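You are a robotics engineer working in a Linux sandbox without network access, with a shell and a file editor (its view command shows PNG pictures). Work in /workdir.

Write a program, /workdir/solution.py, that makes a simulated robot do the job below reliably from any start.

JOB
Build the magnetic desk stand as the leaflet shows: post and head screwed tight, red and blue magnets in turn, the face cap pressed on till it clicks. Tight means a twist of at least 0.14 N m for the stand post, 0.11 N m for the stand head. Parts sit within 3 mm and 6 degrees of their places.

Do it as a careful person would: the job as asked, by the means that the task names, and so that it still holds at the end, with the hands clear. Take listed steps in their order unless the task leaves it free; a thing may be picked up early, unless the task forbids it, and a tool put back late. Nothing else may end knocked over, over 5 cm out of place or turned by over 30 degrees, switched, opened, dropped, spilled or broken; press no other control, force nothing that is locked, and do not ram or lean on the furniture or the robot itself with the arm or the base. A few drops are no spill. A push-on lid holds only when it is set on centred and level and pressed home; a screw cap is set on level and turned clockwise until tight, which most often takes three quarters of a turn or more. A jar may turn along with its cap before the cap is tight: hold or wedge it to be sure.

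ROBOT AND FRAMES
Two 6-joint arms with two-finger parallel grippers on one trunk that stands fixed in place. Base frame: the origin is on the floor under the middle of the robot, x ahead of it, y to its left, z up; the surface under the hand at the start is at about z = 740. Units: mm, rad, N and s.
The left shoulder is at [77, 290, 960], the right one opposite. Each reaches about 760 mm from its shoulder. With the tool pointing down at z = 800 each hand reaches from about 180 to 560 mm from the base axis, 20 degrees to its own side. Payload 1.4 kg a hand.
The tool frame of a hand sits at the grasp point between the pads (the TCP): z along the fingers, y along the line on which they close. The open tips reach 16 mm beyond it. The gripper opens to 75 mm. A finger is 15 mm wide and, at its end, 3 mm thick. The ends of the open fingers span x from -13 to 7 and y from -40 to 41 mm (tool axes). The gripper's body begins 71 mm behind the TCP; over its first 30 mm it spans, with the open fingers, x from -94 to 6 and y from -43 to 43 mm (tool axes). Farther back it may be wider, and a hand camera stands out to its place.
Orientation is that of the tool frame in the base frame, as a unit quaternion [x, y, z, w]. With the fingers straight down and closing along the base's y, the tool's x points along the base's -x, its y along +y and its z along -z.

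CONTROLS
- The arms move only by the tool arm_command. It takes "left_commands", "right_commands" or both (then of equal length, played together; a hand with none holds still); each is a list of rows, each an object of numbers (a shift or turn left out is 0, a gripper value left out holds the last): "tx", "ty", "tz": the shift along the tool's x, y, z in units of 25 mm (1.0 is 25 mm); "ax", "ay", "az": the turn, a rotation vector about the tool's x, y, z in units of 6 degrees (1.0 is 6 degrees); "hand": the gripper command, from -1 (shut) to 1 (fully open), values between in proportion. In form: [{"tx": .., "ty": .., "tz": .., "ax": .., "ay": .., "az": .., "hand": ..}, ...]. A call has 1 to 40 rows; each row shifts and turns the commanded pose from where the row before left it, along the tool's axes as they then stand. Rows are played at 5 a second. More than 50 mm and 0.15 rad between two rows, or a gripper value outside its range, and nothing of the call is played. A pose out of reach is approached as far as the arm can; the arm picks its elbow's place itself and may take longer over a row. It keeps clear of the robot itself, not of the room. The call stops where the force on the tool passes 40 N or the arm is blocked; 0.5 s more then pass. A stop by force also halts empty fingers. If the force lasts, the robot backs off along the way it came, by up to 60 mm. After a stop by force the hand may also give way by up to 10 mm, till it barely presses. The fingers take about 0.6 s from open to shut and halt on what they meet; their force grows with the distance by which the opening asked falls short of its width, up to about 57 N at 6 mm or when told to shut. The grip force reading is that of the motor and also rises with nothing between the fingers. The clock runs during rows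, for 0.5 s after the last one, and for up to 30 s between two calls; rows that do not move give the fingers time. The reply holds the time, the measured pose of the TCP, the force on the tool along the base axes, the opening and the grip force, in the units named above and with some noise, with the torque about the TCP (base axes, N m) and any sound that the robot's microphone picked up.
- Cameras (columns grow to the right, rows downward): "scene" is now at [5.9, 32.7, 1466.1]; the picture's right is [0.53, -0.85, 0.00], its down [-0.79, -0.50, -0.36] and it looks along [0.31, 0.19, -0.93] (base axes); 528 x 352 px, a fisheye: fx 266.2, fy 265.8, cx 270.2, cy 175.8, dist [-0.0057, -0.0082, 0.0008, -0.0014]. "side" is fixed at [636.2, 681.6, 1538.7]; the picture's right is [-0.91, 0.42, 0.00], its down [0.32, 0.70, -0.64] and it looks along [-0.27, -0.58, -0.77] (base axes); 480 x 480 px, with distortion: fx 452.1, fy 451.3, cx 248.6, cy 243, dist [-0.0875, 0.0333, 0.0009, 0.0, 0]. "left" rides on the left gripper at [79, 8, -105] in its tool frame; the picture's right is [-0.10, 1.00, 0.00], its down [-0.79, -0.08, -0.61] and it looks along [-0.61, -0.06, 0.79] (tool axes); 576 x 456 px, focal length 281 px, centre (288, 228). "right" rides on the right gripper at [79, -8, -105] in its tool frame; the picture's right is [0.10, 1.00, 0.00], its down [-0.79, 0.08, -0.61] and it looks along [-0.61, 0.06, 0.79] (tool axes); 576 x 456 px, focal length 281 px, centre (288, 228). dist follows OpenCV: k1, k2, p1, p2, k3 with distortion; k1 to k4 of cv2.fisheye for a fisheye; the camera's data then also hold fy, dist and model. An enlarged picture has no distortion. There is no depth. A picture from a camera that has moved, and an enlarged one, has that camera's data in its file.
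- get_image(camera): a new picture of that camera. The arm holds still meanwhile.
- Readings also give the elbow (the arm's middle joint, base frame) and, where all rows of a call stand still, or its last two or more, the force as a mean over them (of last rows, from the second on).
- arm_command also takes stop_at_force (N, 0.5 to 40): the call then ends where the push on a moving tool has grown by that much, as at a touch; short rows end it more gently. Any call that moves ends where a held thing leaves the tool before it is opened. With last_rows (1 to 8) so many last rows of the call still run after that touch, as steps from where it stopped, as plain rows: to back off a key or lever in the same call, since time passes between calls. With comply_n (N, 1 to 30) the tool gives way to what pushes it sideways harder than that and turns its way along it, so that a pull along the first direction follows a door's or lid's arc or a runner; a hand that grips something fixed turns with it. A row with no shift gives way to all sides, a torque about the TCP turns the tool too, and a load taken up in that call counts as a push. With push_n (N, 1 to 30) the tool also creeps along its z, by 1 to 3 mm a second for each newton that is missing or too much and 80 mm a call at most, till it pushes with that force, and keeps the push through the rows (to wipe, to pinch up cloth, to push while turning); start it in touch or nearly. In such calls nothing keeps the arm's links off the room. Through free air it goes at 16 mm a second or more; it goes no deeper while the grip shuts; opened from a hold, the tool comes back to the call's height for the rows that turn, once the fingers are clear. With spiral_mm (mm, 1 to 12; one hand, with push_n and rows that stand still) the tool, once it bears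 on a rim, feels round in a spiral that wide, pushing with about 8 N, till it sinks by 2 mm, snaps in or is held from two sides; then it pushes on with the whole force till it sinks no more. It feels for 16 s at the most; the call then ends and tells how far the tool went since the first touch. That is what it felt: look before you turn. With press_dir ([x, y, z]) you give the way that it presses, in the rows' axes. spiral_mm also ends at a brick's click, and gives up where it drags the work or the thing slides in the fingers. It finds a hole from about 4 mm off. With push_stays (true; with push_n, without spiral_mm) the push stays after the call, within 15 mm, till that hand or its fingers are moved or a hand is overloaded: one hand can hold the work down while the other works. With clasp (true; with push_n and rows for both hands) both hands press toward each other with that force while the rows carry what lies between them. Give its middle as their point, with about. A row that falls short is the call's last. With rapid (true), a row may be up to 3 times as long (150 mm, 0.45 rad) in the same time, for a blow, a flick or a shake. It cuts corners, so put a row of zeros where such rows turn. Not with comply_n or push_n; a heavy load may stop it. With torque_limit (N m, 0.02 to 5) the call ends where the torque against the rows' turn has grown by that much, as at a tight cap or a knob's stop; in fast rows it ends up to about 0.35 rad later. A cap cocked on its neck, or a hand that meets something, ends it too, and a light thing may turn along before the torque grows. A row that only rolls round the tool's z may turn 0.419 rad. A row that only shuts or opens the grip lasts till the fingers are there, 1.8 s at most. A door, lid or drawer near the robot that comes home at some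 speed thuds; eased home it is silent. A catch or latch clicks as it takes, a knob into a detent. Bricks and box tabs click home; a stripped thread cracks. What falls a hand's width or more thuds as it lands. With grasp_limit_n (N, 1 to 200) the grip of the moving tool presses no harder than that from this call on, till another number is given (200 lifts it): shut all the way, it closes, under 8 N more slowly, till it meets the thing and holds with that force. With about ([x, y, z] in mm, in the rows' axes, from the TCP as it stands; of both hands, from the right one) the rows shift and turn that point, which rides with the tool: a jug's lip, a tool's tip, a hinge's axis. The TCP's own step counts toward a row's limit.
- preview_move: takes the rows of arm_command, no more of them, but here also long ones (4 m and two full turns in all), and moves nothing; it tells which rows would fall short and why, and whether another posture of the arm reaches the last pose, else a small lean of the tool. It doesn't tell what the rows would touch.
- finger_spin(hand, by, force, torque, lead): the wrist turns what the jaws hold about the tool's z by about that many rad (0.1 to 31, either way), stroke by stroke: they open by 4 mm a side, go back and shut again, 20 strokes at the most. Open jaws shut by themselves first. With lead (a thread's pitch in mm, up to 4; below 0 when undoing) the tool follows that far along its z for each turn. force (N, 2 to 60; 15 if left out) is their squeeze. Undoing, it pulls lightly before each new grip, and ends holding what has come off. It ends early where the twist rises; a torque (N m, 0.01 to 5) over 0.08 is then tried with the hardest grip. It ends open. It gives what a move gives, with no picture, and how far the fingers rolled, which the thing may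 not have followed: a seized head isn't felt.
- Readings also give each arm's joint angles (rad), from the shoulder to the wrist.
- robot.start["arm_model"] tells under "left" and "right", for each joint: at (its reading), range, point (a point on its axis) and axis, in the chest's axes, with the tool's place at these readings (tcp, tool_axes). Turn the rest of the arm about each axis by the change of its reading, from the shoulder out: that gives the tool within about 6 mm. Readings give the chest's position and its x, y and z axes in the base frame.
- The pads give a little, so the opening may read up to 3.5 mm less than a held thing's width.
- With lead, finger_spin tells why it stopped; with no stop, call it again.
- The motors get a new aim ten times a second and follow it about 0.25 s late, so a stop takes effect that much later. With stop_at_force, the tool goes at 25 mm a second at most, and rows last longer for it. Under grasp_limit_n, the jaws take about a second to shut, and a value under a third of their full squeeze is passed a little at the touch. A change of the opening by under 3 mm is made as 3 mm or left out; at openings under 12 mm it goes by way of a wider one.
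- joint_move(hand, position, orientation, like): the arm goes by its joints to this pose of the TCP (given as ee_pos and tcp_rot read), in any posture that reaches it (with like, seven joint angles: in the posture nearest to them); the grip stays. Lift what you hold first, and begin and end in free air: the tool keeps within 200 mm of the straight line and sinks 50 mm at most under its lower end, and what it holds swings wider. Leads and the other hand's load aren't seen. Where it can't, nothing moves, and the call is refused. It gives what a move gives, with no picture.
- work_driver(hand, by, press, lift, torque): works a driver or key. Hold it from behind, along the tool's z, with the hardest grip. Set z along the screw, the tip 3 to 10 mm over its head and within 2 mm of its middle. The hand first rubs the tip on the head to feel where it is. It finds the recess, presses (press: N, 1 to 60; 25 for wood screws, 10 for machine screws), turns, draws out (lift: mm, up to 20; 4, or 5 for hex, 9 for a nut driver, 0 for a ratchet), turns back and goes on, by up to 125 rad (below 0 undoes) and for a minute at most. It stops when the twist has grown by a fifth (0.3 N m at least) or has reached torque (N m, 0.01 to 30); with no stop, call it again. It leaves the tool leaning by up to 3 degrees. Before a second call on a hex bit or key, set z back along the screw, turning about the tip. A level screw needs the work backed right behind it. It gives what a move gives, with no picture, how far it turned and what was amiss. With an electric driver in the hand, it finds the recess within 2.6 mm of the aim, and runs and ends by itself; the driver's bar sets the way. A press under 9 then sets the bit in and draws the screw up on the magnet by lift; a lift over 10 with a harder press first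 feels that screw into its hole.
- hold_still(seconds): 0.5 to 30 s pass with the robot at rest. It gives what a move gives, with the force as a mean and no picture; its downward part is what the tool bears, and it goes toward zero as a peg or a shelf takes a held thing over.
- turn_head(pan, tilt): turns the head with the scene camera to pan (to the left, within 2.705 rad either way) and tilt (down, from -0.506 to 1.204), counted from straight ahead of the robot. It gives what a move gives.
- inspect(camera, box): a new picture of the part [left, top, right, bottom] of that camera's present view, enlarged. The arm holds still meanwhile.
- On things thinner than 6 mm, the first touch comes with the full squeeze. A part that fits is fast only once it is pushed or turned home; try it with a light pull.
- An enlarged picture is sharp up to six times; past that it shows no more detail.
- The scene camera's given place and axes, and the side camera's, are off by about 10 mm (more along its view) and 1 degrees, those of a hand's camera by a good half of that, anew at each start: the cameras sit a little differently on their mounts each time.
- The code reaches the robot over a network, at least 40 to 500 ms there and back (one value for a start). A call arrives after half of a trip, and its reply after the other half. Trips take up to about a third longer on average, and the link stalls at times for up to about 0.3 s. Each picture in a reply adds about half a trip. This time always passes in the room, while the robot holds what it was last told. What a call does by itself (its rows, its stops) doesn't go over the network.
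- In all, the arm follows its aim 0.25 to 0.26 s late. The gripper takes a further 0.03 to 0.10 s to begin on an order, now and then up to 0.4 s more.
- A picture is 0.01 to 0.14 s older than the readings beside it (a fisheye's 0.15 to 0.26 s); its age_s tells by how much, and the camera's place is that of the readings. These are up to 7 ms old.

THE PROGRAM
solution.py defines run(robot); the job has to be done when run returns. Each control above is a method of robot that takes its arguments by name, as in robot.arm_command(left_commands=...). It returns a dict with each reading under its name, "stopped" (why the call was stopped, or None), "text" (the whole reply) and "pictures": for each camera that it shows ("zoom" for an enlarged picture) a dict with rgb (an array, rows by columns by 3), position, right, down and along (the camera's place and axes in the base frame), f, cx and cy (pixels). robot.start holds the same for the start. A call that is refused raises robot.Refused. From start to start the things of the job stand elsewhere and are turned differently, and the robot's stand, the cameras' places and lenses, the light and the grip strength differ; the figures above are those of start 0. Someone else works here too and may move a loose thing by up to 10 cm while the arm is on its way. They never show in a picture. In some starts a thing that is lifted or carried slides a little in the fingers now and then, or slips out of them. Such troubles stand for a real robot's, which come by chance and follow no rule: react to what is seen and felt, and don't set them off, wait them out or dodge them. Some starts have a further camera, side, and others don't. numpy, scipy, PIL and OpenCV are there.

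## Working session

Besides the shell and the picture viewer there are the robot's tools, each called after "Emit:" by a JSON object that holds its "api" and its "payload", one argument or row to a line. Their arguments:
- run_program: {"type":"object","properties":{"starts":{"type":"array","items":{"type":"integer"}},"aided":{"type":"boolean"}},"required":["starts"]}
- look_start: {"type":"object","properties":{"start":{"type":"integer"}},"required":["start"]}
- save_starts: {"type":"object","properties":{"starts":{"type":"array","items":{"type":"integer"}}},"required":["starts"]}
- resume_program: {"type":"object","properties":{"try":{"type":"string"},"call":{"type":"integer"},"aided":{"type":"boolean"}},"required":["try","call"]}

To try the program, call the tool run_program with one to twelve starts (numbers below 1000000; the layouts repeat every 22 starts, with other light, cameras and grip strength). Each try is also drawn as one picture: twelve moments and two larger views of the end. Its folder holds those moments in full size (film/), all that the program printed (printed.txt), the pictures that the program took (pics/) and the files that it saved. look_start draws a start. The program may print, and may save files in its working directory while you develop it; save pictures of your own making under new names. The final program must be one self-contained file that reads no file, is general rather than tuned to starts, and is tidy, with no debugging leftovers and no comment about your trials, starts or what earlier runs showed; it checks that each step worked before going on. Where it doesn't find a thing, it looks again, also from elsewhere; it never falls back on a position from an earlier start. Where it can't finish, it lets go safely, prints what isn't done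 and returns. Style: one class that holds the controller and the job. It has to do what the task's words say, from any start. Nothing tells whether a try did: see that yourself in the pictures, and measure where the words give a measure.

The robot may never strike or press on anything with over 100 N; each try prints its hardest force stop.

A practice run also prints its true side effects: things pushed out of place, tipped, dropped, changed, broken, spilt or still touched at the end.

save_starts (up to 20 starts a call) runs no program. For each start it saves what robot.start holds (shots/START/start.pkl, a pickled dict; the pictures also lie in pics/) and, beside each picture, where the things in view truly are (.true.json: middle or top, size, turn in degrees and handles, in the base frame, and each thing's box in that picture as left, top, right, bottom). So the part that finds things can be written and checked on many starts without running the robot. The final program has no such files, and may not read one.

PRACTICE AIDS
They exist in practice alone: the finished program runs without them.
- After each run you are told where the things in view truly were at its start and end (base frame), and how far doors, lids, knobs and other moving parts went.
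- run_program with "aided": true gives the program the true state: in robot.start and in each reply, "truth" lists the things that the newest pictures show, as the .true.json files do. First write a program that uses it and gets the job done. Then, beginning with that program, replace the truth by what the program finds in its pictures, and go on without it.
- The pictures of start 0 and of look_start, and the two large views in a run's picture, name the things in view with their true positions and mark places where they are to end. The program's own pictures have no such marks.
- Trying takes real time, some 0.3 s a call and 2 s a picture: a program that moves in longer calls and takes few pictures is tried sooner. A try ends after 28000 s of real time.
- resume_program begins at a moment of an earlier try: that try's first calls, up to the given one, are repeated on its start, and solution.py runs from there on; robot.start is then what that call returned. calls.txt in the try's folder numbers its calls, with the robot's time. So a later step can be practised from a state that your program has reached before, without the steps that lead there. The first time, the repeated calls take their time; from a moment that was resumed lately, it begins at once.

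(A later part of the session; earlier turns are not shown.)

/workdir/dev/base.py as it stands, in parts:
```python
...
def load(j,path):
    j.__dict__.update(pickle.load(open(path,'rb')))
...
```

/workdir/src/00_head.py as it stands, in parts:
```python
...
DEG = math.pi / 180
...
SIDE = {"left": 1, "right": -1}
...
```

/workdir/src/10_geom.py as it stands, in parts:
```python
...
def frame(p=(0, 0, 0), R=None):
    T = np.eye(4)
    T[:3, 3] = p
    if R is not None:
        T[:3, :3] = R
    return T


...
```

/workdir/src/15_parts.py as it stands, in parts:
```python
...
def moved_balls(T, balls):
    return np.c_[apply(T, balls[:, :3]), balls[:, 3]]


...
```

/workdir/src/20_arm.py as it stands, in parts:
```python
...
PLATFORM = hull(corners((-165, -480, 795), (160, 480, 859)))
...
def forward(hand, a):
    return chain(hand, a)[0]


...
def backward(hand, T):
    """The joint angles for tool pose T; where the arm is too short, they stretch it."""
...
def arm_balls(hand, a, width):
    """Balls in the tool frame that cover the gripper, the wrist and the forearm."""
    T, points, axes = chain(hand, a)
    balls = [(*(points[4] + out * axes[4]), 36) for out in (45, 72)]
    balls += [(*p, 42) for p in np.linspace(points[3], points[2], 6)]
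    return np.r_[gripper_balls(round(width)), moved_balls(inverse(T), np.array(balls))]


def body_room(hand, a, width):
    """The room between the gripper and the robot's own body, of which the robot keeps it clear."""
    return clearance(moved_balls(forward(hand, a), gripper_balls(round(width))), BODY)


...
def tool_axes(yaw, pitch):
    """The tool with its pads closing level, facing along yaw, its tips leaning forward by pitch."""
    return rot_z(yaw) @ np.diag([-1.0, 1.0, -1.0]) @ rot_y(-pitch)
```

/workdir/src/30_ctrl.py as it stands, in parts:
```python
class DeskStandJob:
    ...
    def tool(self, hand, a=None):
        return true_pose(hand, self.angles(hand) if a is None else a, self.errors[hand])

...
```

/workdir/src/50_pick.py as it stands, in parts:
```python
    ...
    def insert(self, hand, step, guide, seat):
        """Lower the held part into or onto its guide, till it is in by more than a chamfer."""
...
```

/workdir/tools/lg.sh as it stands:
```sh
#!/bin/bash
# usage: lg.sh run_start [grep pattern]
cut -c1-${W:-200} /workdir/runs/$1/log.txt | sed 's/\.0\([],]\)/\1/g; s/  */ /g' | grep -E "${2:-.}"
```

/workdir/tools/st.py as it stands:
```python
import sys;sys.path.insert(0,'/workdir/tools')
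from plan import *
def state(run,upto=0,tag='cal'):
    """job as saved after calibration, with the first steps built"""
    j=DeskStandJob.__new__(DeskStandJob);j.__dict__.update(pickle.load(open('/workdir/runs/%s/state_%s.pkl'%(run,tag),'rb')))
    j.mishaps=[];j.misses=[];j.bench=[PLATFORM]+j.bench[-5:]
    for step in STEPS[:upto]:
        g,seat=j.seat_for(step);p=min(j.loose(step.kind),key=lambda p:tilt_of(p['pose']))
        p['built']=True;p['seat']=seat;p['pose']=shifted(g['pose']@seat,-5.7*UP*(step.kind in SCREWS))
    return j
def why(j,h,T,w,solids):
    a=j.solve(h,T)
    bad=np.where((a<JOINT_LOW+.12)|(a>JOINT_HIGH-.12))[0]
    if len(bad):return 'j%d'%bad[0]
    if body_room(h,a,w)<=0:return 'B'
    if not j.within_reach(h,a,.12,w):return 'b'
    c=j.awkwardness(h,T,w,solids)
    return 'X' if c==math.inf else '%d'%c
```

Emit:
{"api": "run_program", "payload": {
  "starts": [66,67,68,71,72,78,80,81]
}}

```text
start 66: the program ran to its end; ended at 2073 s after 962 calls; force stops 0; side effects: none; picture: runs/041_start66/film.png
truly, at the start (base frame, mm): ballast weight middle [345.0, 185.0, 759.0], turned -87.0 degrees; ballast weight middle [410.0, 185.0, 759.0], turned -94.0 degrees; foot cover middle [530.0, 374.0, 764.0], turned -153.0 degrees; trim ring middle [365.0, 315.0, 757.0], turned -90.0 degrees; red magnet middle [608.0, 64.0, 746.0], turned 130.0 degrees; blue magnet middle [437.0, -108.0, 758.0], turned 151.0 degrees; red magnet middle [411.0, -69.0, 758.0], turned 22.0 degrees; blue magnet middle [298.0, -106.0, 758.0], turned -91.0 degrees; red magnet middle [400.0, -216.0, 758.0], turned -90.0 degrees; blue magnet middle [340.0, -216.0, 758.0], turned -90.0 degrees; stand post middle [515.0, 185.0, 800.0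], turned -90.0 degrees; stand head middle [543.0, -94.0, 763.0], turned 141.0 degrees; face cap middle [572.0, -243.0, 760.0], turned -43.0 degrees; desk stand pallet middle [440.0, 50.0, 751.0], turned -90.0 degrees; stand foot middle [480.0, 50.0, 780.0], turned -90.0 degrees; desk stand leaflet middle [746.0, 27.0, 873.0], turned -85.0 degrees
truly, at the end (base frame, mm): ballast weight middle [446.0, 54.0, 763.0], turned -97.0 degrees; ballast weight middle [492.0, 47.0, 763.0], turned -98.0 degrees; foot cover middle [469.0, 50.0, 774.0], turned 166.0 degrees; trim ring middle [470.0, 50.0, 792.0], turned -132.0 degrees; red magnet middle [474.0, 33.0, 907.0], turned 126.0 degrees; blue magnet middle [457.0, 38.0, 907.0], turned 165.0 degrees; red magnet middle [483.0, 63.0, 907.0], turned 33.0 degrees; blue magnet middle [466.0, 68.0, 907.0], turned -16.0 degrees; red magnet middle [452.0, 55.0, 907.0], turned -66.0 degrees; blue magnet middle [487.0, 46.0, 907.0], turned -47.0 degrees; stand post middle [470.0, 50.0, 845.0], turned -122.0 degrees; stand head middle [470.0, 50.0, 894.0], turned 135.0 degrees; face cap middle [470.0, 50.0, 909.0], turned -4.0 degrees
The desk stand is built.

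start 67: the program ran to its end; ended at 2220 s after 996 calls; force stops 0; side effects: none; picture: runs/041_start67/film.png
truly, at the start (base frame, mm): ballast weight middle [345.0, 235.0, 759.0], turned -87.0 degrees; ballast weight middle [410.0, 235.0, 759.0], turned -94.0 degrees; foot cover middle [512.0, 409.0, 764.0], turned 100.0 degrees; trim ring middle [365.0, 365.0, 757.0], turned -90.0 degrees; red magnet middle [337.0, -135.0, 758.0], turned -90.0 degrees; blue magnet middle [433.0, -108.0, 758.0], turned 5.0 degrees; red magnet middle [556.0, 24.0, 758.0], turned 118.0 degrees; blue magnet middle [478.0, -124.0, 758.0], turned -85.0 degrees; red magnet middle [400.0, -166.0, 758.0], turned -90.0 degrees; blue magnet middle [340.0, -166.0, 758.0], turned -90.0 degrees; stand post middle [515.0, 235.0, 800.0], turned -90.0 degrees; stand head middle [541.0, -53.0, 763.0], turned -108.0 degrees; face cap middle [565.0, -218.0, 760.0], turned 143.0 degrees; desk stand pallet middle [440.0, 100.0, 751.0], turned -90.0 degrees; stand foot middle [480.0, 100.0, 780.0], turned -90.0 degrees
truly, at the end (base frame, mm): ballast weight middle [499.0, 95.0, 763.0], turned -97.0 degrees; ballast weight middle [453.0, 100.0, 763.0], turned -97.0 degrees; foot cover middle [477.0, 98.0, 774.0], turned 53.0 degrees; trim ring middle [477.0, 98.0, 792.0], turned -141.0 degrees; red magnet middle [475.0, 115.0, 907.0], turned -99.0 degrees; blue magnet middle [492.0, 108.0, 907.0], turned 0.0 degrees; red magnet middle [462.0, 86.0, 907.0], turned 73.0 degrees; blue magnet middle [460.0, 105.0, 907.0], turned -48.0 degrees; red magnet middle [493.0, 90.0, 907.0], turned -13.0 degrees; blue magnet middle [479.0, 79.0, 907.0], turned -24.0 degrees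; stand post middle [477.0, 97.0, 845.0], turned -128.0 degrees; stand head middle [477.0, 97.0, 894.0], turned -114.0 degrees; face cap middle [477.0, 97.0, 909.0], turned 175.0 degrees
The desk stand is built.

start 68: the program ran to its end; ended at 1876 s after 930 calls; force stops 0; side effects: none; picture: runs/041_start68/film.png
truly, at the start (base frame, mm): ballast weight middle [295.0, 235.0, 759.0], turned -87.0 degrees; ballast weight middle [360.0, 235.0, 759.0], turned -94.0 degrees; foot cover middle [409.0, 428.0, 764.0], turned -118.0 degrees; trim ring middle [315.0, 365.0, 757.0], turned -90.0 degrees; red magnet middle [442.0, 176.0, 758.0], turned 128.0 degrees; blue magnet middle [247.0, 145.0, 758.0], turned -106.0 degrees; red magnet middle [299.0, -120.0, 758.0], turned -17.0 degrees; blue magnet middle [261.0, 15.0, 758.0], turned -84.0 degrees; red magnet middle [350.0, -166.0, 758.0], turned -90.0 degrees; blue magnet middle [290.0, -166.0, 758.0], turned -90.0 degrees; stand post middle [465.0, 235.0, 800.0], turned -90.0 degrees; stand head middle [221.0, 80.0, 755.0], turned 62.0 degrees; face cap middle [465.0, -165.0, 760.0], turned -90.0 degrees; desk stand pallet middle [390.0, 100.0, 751.0], turned -90.0 degrees; stand foot middle [430.0, 100.0, 780.0], turned -90.0 degrees; desk stand leaflet middle [708.0, 95.0, 873.0], turned -84.0 degrees
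truly, at the end (base frame, mm): ballast weight middle [392.0, 102.0, 763.0], turned -98.0 degrees; ballast weight middle [438.0, 97.0, 763.0], turned -98.0 degrees; foot cover middle [415.0, 99.0, 774.0], turned -175.0 degrees; trim ring middle [416.0, 99.0, 792.0], turned -140.0 degrees; red magnet middle [417.0, 81.0, 907.0], turned 123.0 degrees; blue magnet middle [431.0, 91.0, 907.0], turned -112.0 degrees; red magnet middle [430.0, 109.0, 907.0], turned 7.0 degrees; blue magnet middle [401.0, 89.0, 907.0], turned -72.0 degrees; red magnet middle [400.0, 107.0, 907.0], turned -67.0 degrees; blue magnet middle [415.0, 117.0, 907.0], turned -26.0 degrees; stand post middle [416.0, 99.0, 845.0], turned -137.0 degrees; stand head middle [416.0, 99.0, 894.0], turned 3.0 degrees; face cap middle [416.0, 99.0, 909.0], turned -52.0 degrees
The desk stand is built.

start 71: the program ran to its end; ended at 2154 s after 982 calls; force stops 0; side effects: none; picture: runs/041_start71/film.png
truly, at the start (base frame, mm): ballast weight middle [295.0, 185.0, 759.0], turned -87.0 degrees; ballast weight middle [360.0, 185.0, 759.0], turned -94.0 degrees; foot cover middle [457.0, 408.0, 763.0], turned -142.0 degrees; trim ring middle [315.0, 315.0, 757.0], turned -90.0 degrees; red magnet middle [241.0, -132.0, 758.0], turned 80.0 degrees; blue magnet middle [532.0, -125.0, 758.0], turned -122.0 degrees; red magnet middle [226.0, 136.0, 746.0], turned 94.0 degrees; blue magnet middle [265.0, 57.0, 758.0], turned -18.0 degrees; red magnet middle [350.0, -216.0, 758.0], turned -90.0 degrees; blue magnet middle [290.0, -216.0, 758.0], turned -90.0 degrees; stand post middle [465.0, 185.0, 800.0], turned -90.0 degrees; stand head middle [429.0, -102.0, 763.0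], turned -43.0 degrees; face cap middle [465.0, -215.0, 760.0], turned -90.0 degrees; desk stand pallet middle [390.0, 50.0, 751.0], turned -90.0 degrees; stand foot middle [430.0, 50.0, 780.0], turned -90.0 degrees; desk stand leaflet middle [683.0, 129.0, 873.0], turned -82.0 degrees
truly, at the end (base frame, mm): ballast weight middle [410.0, 51.0, 763.0], turned -96.0 degrees; ballast weight middle [456.0, 46.0, 763.0], turned -97.0 degrees; foot cover middle [433.0, 48.0, 774.0], turned 143.0 degrees; trim ring middle [434.0, 48.0, 792.0], turned -146.0 degrees; red magnet middle [421.0, 61.0, 907.0], turned 113.0 degrees; blue magnet middle [445.0, 35.0, 907.0], turned -98.0 degrees; red magnet middle [451.0, 51.0, 907.0], turned -172.0 degrees; blue magnet middle [416.0, 43.0, 907.0], turned -34.0 degrees; red magnet middle [428.0, 31.0, 907.0], turned -58.0 degrees; blue magnet middle [438.0, 65.0, 907.0], turned -47.0 degrees; stand post middle [433.0, 48.0, 845.0], turned -146.0 degrees; stand head middle [433.0, 48.0, 894.0], turned -77.0 degrees; face cap middle [433.0, 48.0, 909.0], turned -55.0 degrees; blue t-shirt middle [556.0, 653.0, 784.0], its own corners (two of the hem, then the upper outer ends) [[463.0, 645.0, 743.0], [567.0, 671.0, 742.0], [476.0, 528.0, 752.0], [488.0, 712.0, 741.0]], the middle of its top edge [666.0, 622.0, 744.0], 12% lying open
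The desk stand is built.

start 72: the program ran to its end; ended at 3301 s after 1280 calls; force stops 1, the hardest at 42 N; side effects: none; picture: runs/041_start72/film.png
truly, at the start (base frame, mm): ballast weight middle [445.0, 235.0, 759.0], turned -87.0 degrees; ballast weight middle [510.0, 235.0, 759.0], turned -94.0 degrees; foot cover middle [569.0, 453.0, 764.0], turned 141.0 degrees; trim ring middle [465.0, 365.0, 757.0], turned -90.0 degrees; red magnet middle [457.0, -37.0, 758.0], turned 111.0 degrees; blue magnet middle [675.0, -92.0, 758.0], turned 127.0 degrees; red magnet middle [380.0, 156.0, 746.0], turned 88.0 degrees; blue magnet middle [384.0, 44.0, 746.0], turned 88.0 degrees; red magnet middle [500.0, -166.0, 758.0], turned -90.0 degrees; blue magnet middle [440.0, -166.0, 758.0], turned -90.0 degrees; stand post middle [615.0, 235.0, 800.0], turned -90.0 degrees; stand head middle [595.0, -24.0, 763.0], turned 178.0 degrees; face cap middle [711.0, -191.0, 755.0], turned 77.0 degrees; desk stand pallet middle [540.0, 100.0, 751.0], turned -90.0 degrees; stand foot middle [580.0, 100.0, 780.0], turned -90.0 degrees
truly, at the end (base frame, mm): ballast weight middle [562.0, 96.0, 763.0], turned -109.0 degrees; ballast weight middle [605.0, 81.0, 763.0], turned -109.0 degrees; foot cover middle [584.0, 88.0, 774.0], turned 73.0 degrees; trim ring middle [584.0, 88.0, 792.0], turned -148.0 degrees; red magnet middle [588.0, 106.0, 907.0], turned 146.0 degrees; blue magnet middle [602.0, 93.0, 907.0], turned 27.0 degrees; red magnet middle [597.0, 75.0, 907.0], turned -35.0 degrees; blue magnet middle [580.0, 71.0, 907.0], turned 76.0 degrees; red magnet middle [566.0, 83.0, 907.0], turned -59.0 degrees; blue magnet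 middle [571.0, 101.0, 907.0], turned -44.0 degrees; stand post middle [584.0, 88.0, 845.0], turned -132.0 degrees; stand head middle [584.0, 88.0, 894.0], turned 166.0 degrees; face cap middle [584.0, 88.0, 909.0], turned 114.0 degrees
The desk stand is built.

start 78: the program ran to its end; ended at 1832 s after 808 calls; force stops 6, the hardest at 58 N; side effects: none; picture: runs/041_start78/film.png
truly, at the start (base frame, mm): ballast weight middle [395.0, 135.0, 759.0], turned -87.0 degrees; ballast weight middle [460.0, 135.0, 759.0], turned -94.0 degrees; foot cover middle [583.0, 346.0, 764.0], turned 68.0 degrees; trim ring middle [415.0, 265.0, 757.0], turned -90.0 degrees; red magnet middle [435.0, -234.0, 758.0], turned 127.0 degrees; blue magnet middle [386.0, -229.0, 758.0], turned 179.0 degrees; red magnet middle [356.0, -179.0, 758.0], turned -164.0 degrees; blue magnet middle [330.0, 15.0, 746.0], turned -90.0 degrees; red magnet middle [450.0, -266.0, 758.0], turned -90.0 degrees; blue magnet middle [390.0, -266.0, 758.0], turned -90.0 degrees; stand post middle [565.0, 135.0, 800.0], turned -90.0 degrees; stand head middle [531.0, -188.0, 763.0], turned -167.0 degrees; face cap middle [656.0, -264.0, 756.0], turned 26.0 degrees; desk stand pallet middle [490.0, 0.0, 751.0], turned -90.0 degrees; stand foot middle [530.0, 0.0, 780.0], turned -90.0 degrees
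truly, at the end (base frame, mm): ballast weight middle [564.0, -9.0, 763.0], turned -99.0 degrees; ballast weight middle [518.0, 0.0, 763.0], turned -99.0 degrees; foot cover middle [541.0, -4.0, 774.0], turned 27.0 degrees; trim ring middle [542.0, -5.0, 792.0], turned -94.0 degrees; red magnet middle [524.0, -1.0, 907.0], turned 150.0 degrees; blue magnet middle [536.0, 12.0, 907.0], turned 167.0 degrees; red magnet middle [548.0, -21.0, 907.0], turned -165.0 degrees; blue magnet middle [330.0, 15.0, 746.0], turned -90.0 degrees; red magnet middle [554.0, 9.0, 907.0], turned -61.0 degrees; blue magnet middle [531.0, -18.0, 907.0], turned -71.0 degrees; stand post middle [542.0, -4.0, 845.0], turned -125.0 degrees; stand head middle [542.0, -4.0, 894.0], turned -160.0 degrees; face cap middle [658.0, -264.0, 755.0], turned 27.0 degrees; desk stand pallet middle [491.0, 0.0, 751.0], turned -90.0 degrees; stand foot middle [542.0, -4.0, 780.0], turned -99.0 degrees
Stopped because the arm did not get there: stopped in row 5 (left hand): the force on the tool passed its limit at 56 N (the readings are from after the stop) (hand on the robot's body); the commanded pose is now the measured one.
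Not done: blue, cap.
The hands are not clear: the arm did not get there: stopped in row 5 (left hand): the force on the tool passed its limit at 58 N (the readings are from after the stop) (hand on the robot's body); the commanded pose is now the measured one.

start 80: the program ran to its end; ended at 2155 s after 987 calls; force stops 0; side effects: none; picture: runs/041_start80/film.png
truly, at the start (base frame, mm): ballast weight middle [295.0, 135.0, 759.0], turned -87.0 degrees; ballast weight middle [360.0, 135.0, 759.0], turned -94.0 degrees; foot cover middle [444.0, 309.0, 764.0], turned 135.0 degrees; trim ring middle [315.0, 265.0, 757.0], turned -90.0 degrees; red magnet middle [539.0, -224.0, 758.0], turned 158.0 degrees; blue magnet middle [570.0, -237.0, 746.0], turned -83.0 degrees; red magnet middle [318.0, -147.0, 758.0], turned 61.0 degrees; blue magnet middle [226.0, -58.0, 746.0], turned 89.0 degrees; red magnet middle [350.0, -266.0, 758.0], turned -90.0 degrees; blue magnet middle [290.0, -266.0, 758.0], turned -90.0 degrees; stand post middle [465.0, 135.0, 800.0], turned -90.0 degrees; stand head middle [422.0, -144.0, 763.0], turned -18.0 degrees; face cap middle [513.0, -315.0, 760.0], turned 124.0 degrees; desk stand pallet middle [390.0, 0.0, 751.0], turned -90.0 degrees; stand foot middle [430.0, 0.0, 780.0], turned -90.0 degrees; blue t-shirt middle [557.0, 603.0, 784.0], its own corners (two of the hem, then the upper outer ends) [[463.0, 595.0, 743.0], [567.0, 621.0, 742.0], [476.0, 478.0, 752.0], [489.0, 662.0, 741.0]], the middle of its top edge [666.0, 571.0, 744.0], 12% lying open
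truly, at the end (base frame, mm): ballast weight middle [459.0, -9.0, 763.0], turned -98.0 degrees; ballast weight middle [414.0, -1.0, 763.0], turned -98.0 degrees; foot cover middle [437.0, -5.0, 774.0], turned 87.0 degrees; trim ring middle [438.0, -5.0, 792.0], turned -137.0 degrees; red magnet middle [433.0, -22.0, 907.0], turned -161.0 degrees; blue magnet middle [442.0, 12.0, 907.0], turned -97.0 degrees; red magnet middle [455.0, -1.0, 907.0], turned 87.0 degrees; blue magnet middle [450.0, -18.0, 907.0], turned 1.0 degrees; red magnet middle [425.0, 7.0, 907.0], turned -57.0 degrees; blue magnet middle [420.0, -10.0, 907.0], turned -4.0 degrees; stand post middle [437.0, -5.0, 845.0], turned -132.0 degrees; stand head middle [437.0, -5.0, 894.0], turned -15.0 degrees; face cap middle [437.0, -5.0, 909.0], turned 177.0 degrees; blue t-shirt middle [557.0, 603.0, 784.0], its own corners (two of the hem, then the upper outer ends) [[463.0, 595.0, 743.0], [567.0, 621.0, 742.0], [476.0, 478.0, 752.0], [489.0, 662.0, 741.0]], the middle of its top edge [666.0, 571.0, 744.0], 12% lying open
The desk stand is built.

start 81: the program ran to its end; ended at 2903 s after 1076 calls; force stops 0; side effects: none; picture: runs/041_start81/film.png
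truly, at the start (base frame, mm): ballast weight middle [295.0, 135.0, 759.0], turned -87.0 degrees; ballast weight middle [360.0, 135.0, 759.0], turned -94.0 degrees; foot cover middle [412.0, 326.0, 764.0], turned -166.0 degrees; trim ring middle [315.0, 265.0, 757.0], turned -90.0 degrees; red magnet middle [560.0, 76.0, 746.0], turned -64.0 degrees; blue magnet middle [228.0, -200.0, 746.0], turned 85.0 degrees; red magnet middle [537.0, -35.0, 758.0], turned 176.0 degrees; blue magnet middle [314.0, -159.0, 758.0], turned -175.0 degrees; red magnet middle [350.0, -266.0, 758.0], turned -90.0 degrees; blue magnet middle [290.0, -266.0, 758.0], turned -90.0 degrees; stand post middle [465.0, 135.0, 800.0], turned -90.0 degrees; stand head middle [455.0, -176.0, 763.0], turned -23.0 degrees; face cap middle [509.0, -290.0, 760.0], turned -62.0 degrees; desk stand pallet middle [390.0, 0.0, 751.0], turned -90.0 degrees; stand foot middle [430.0, 0.0, 780.0], turned -90.0 degrees; desk stand leaflet middle [684.0, 68.0, 873.0], turned -90.0 degrees
truly, at the end (base frame, mm): ballast weight middle [405.0, 1.0, 763.0], turned -98.0 degrees; ballast weight middle [450.0, -5.0, 763.0], turned -98.0 degrees; foot cover middle [429.0, -1.0, 774.0], turned 148.0 degrees; trim ring middle [428.0, -1.0, 792.0], turned -129.0 degrees; red magnet middle [445.0, 5.0, 907.0], turned -74.0 degrees; blue magnet middle [412.0, -7.0, 907.0], turned 139.0 degrees; red magnet middle [414.0, 11.0, 907.0], turned 170.0 degrees; blue magnet middle [442.0, -12.0, 907.0], turned -153.0 degrees; red magnet middle [425.0, -18.0, 907.0], turned -59.0 degrees; blue magnet middle [431.0, 17.0, 907.0], turned -159.0 degrees; stand post middle [428.0, -1.0, 845.0], turned -145.0 degrees;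 stand head middle [428.0, -1.0, 894.0], turned -10.0 degrees; face cap middle [428.0, -1.0, 909.0], turned 24.0 degrees; blue t-shirt middle [556.0, 603.0, 784.0], its own corners (two of the hem, then the upper outer ends) [[463.0, 595.0, 743.0], [567.0, 621.0, 742.0], [476.0, 478.0, 752.0], [488.0, 662.0, 741.0]], the middle of its top edge [666.0, 572.0, 744.0], 12% lying open
The desk stand is built.
```

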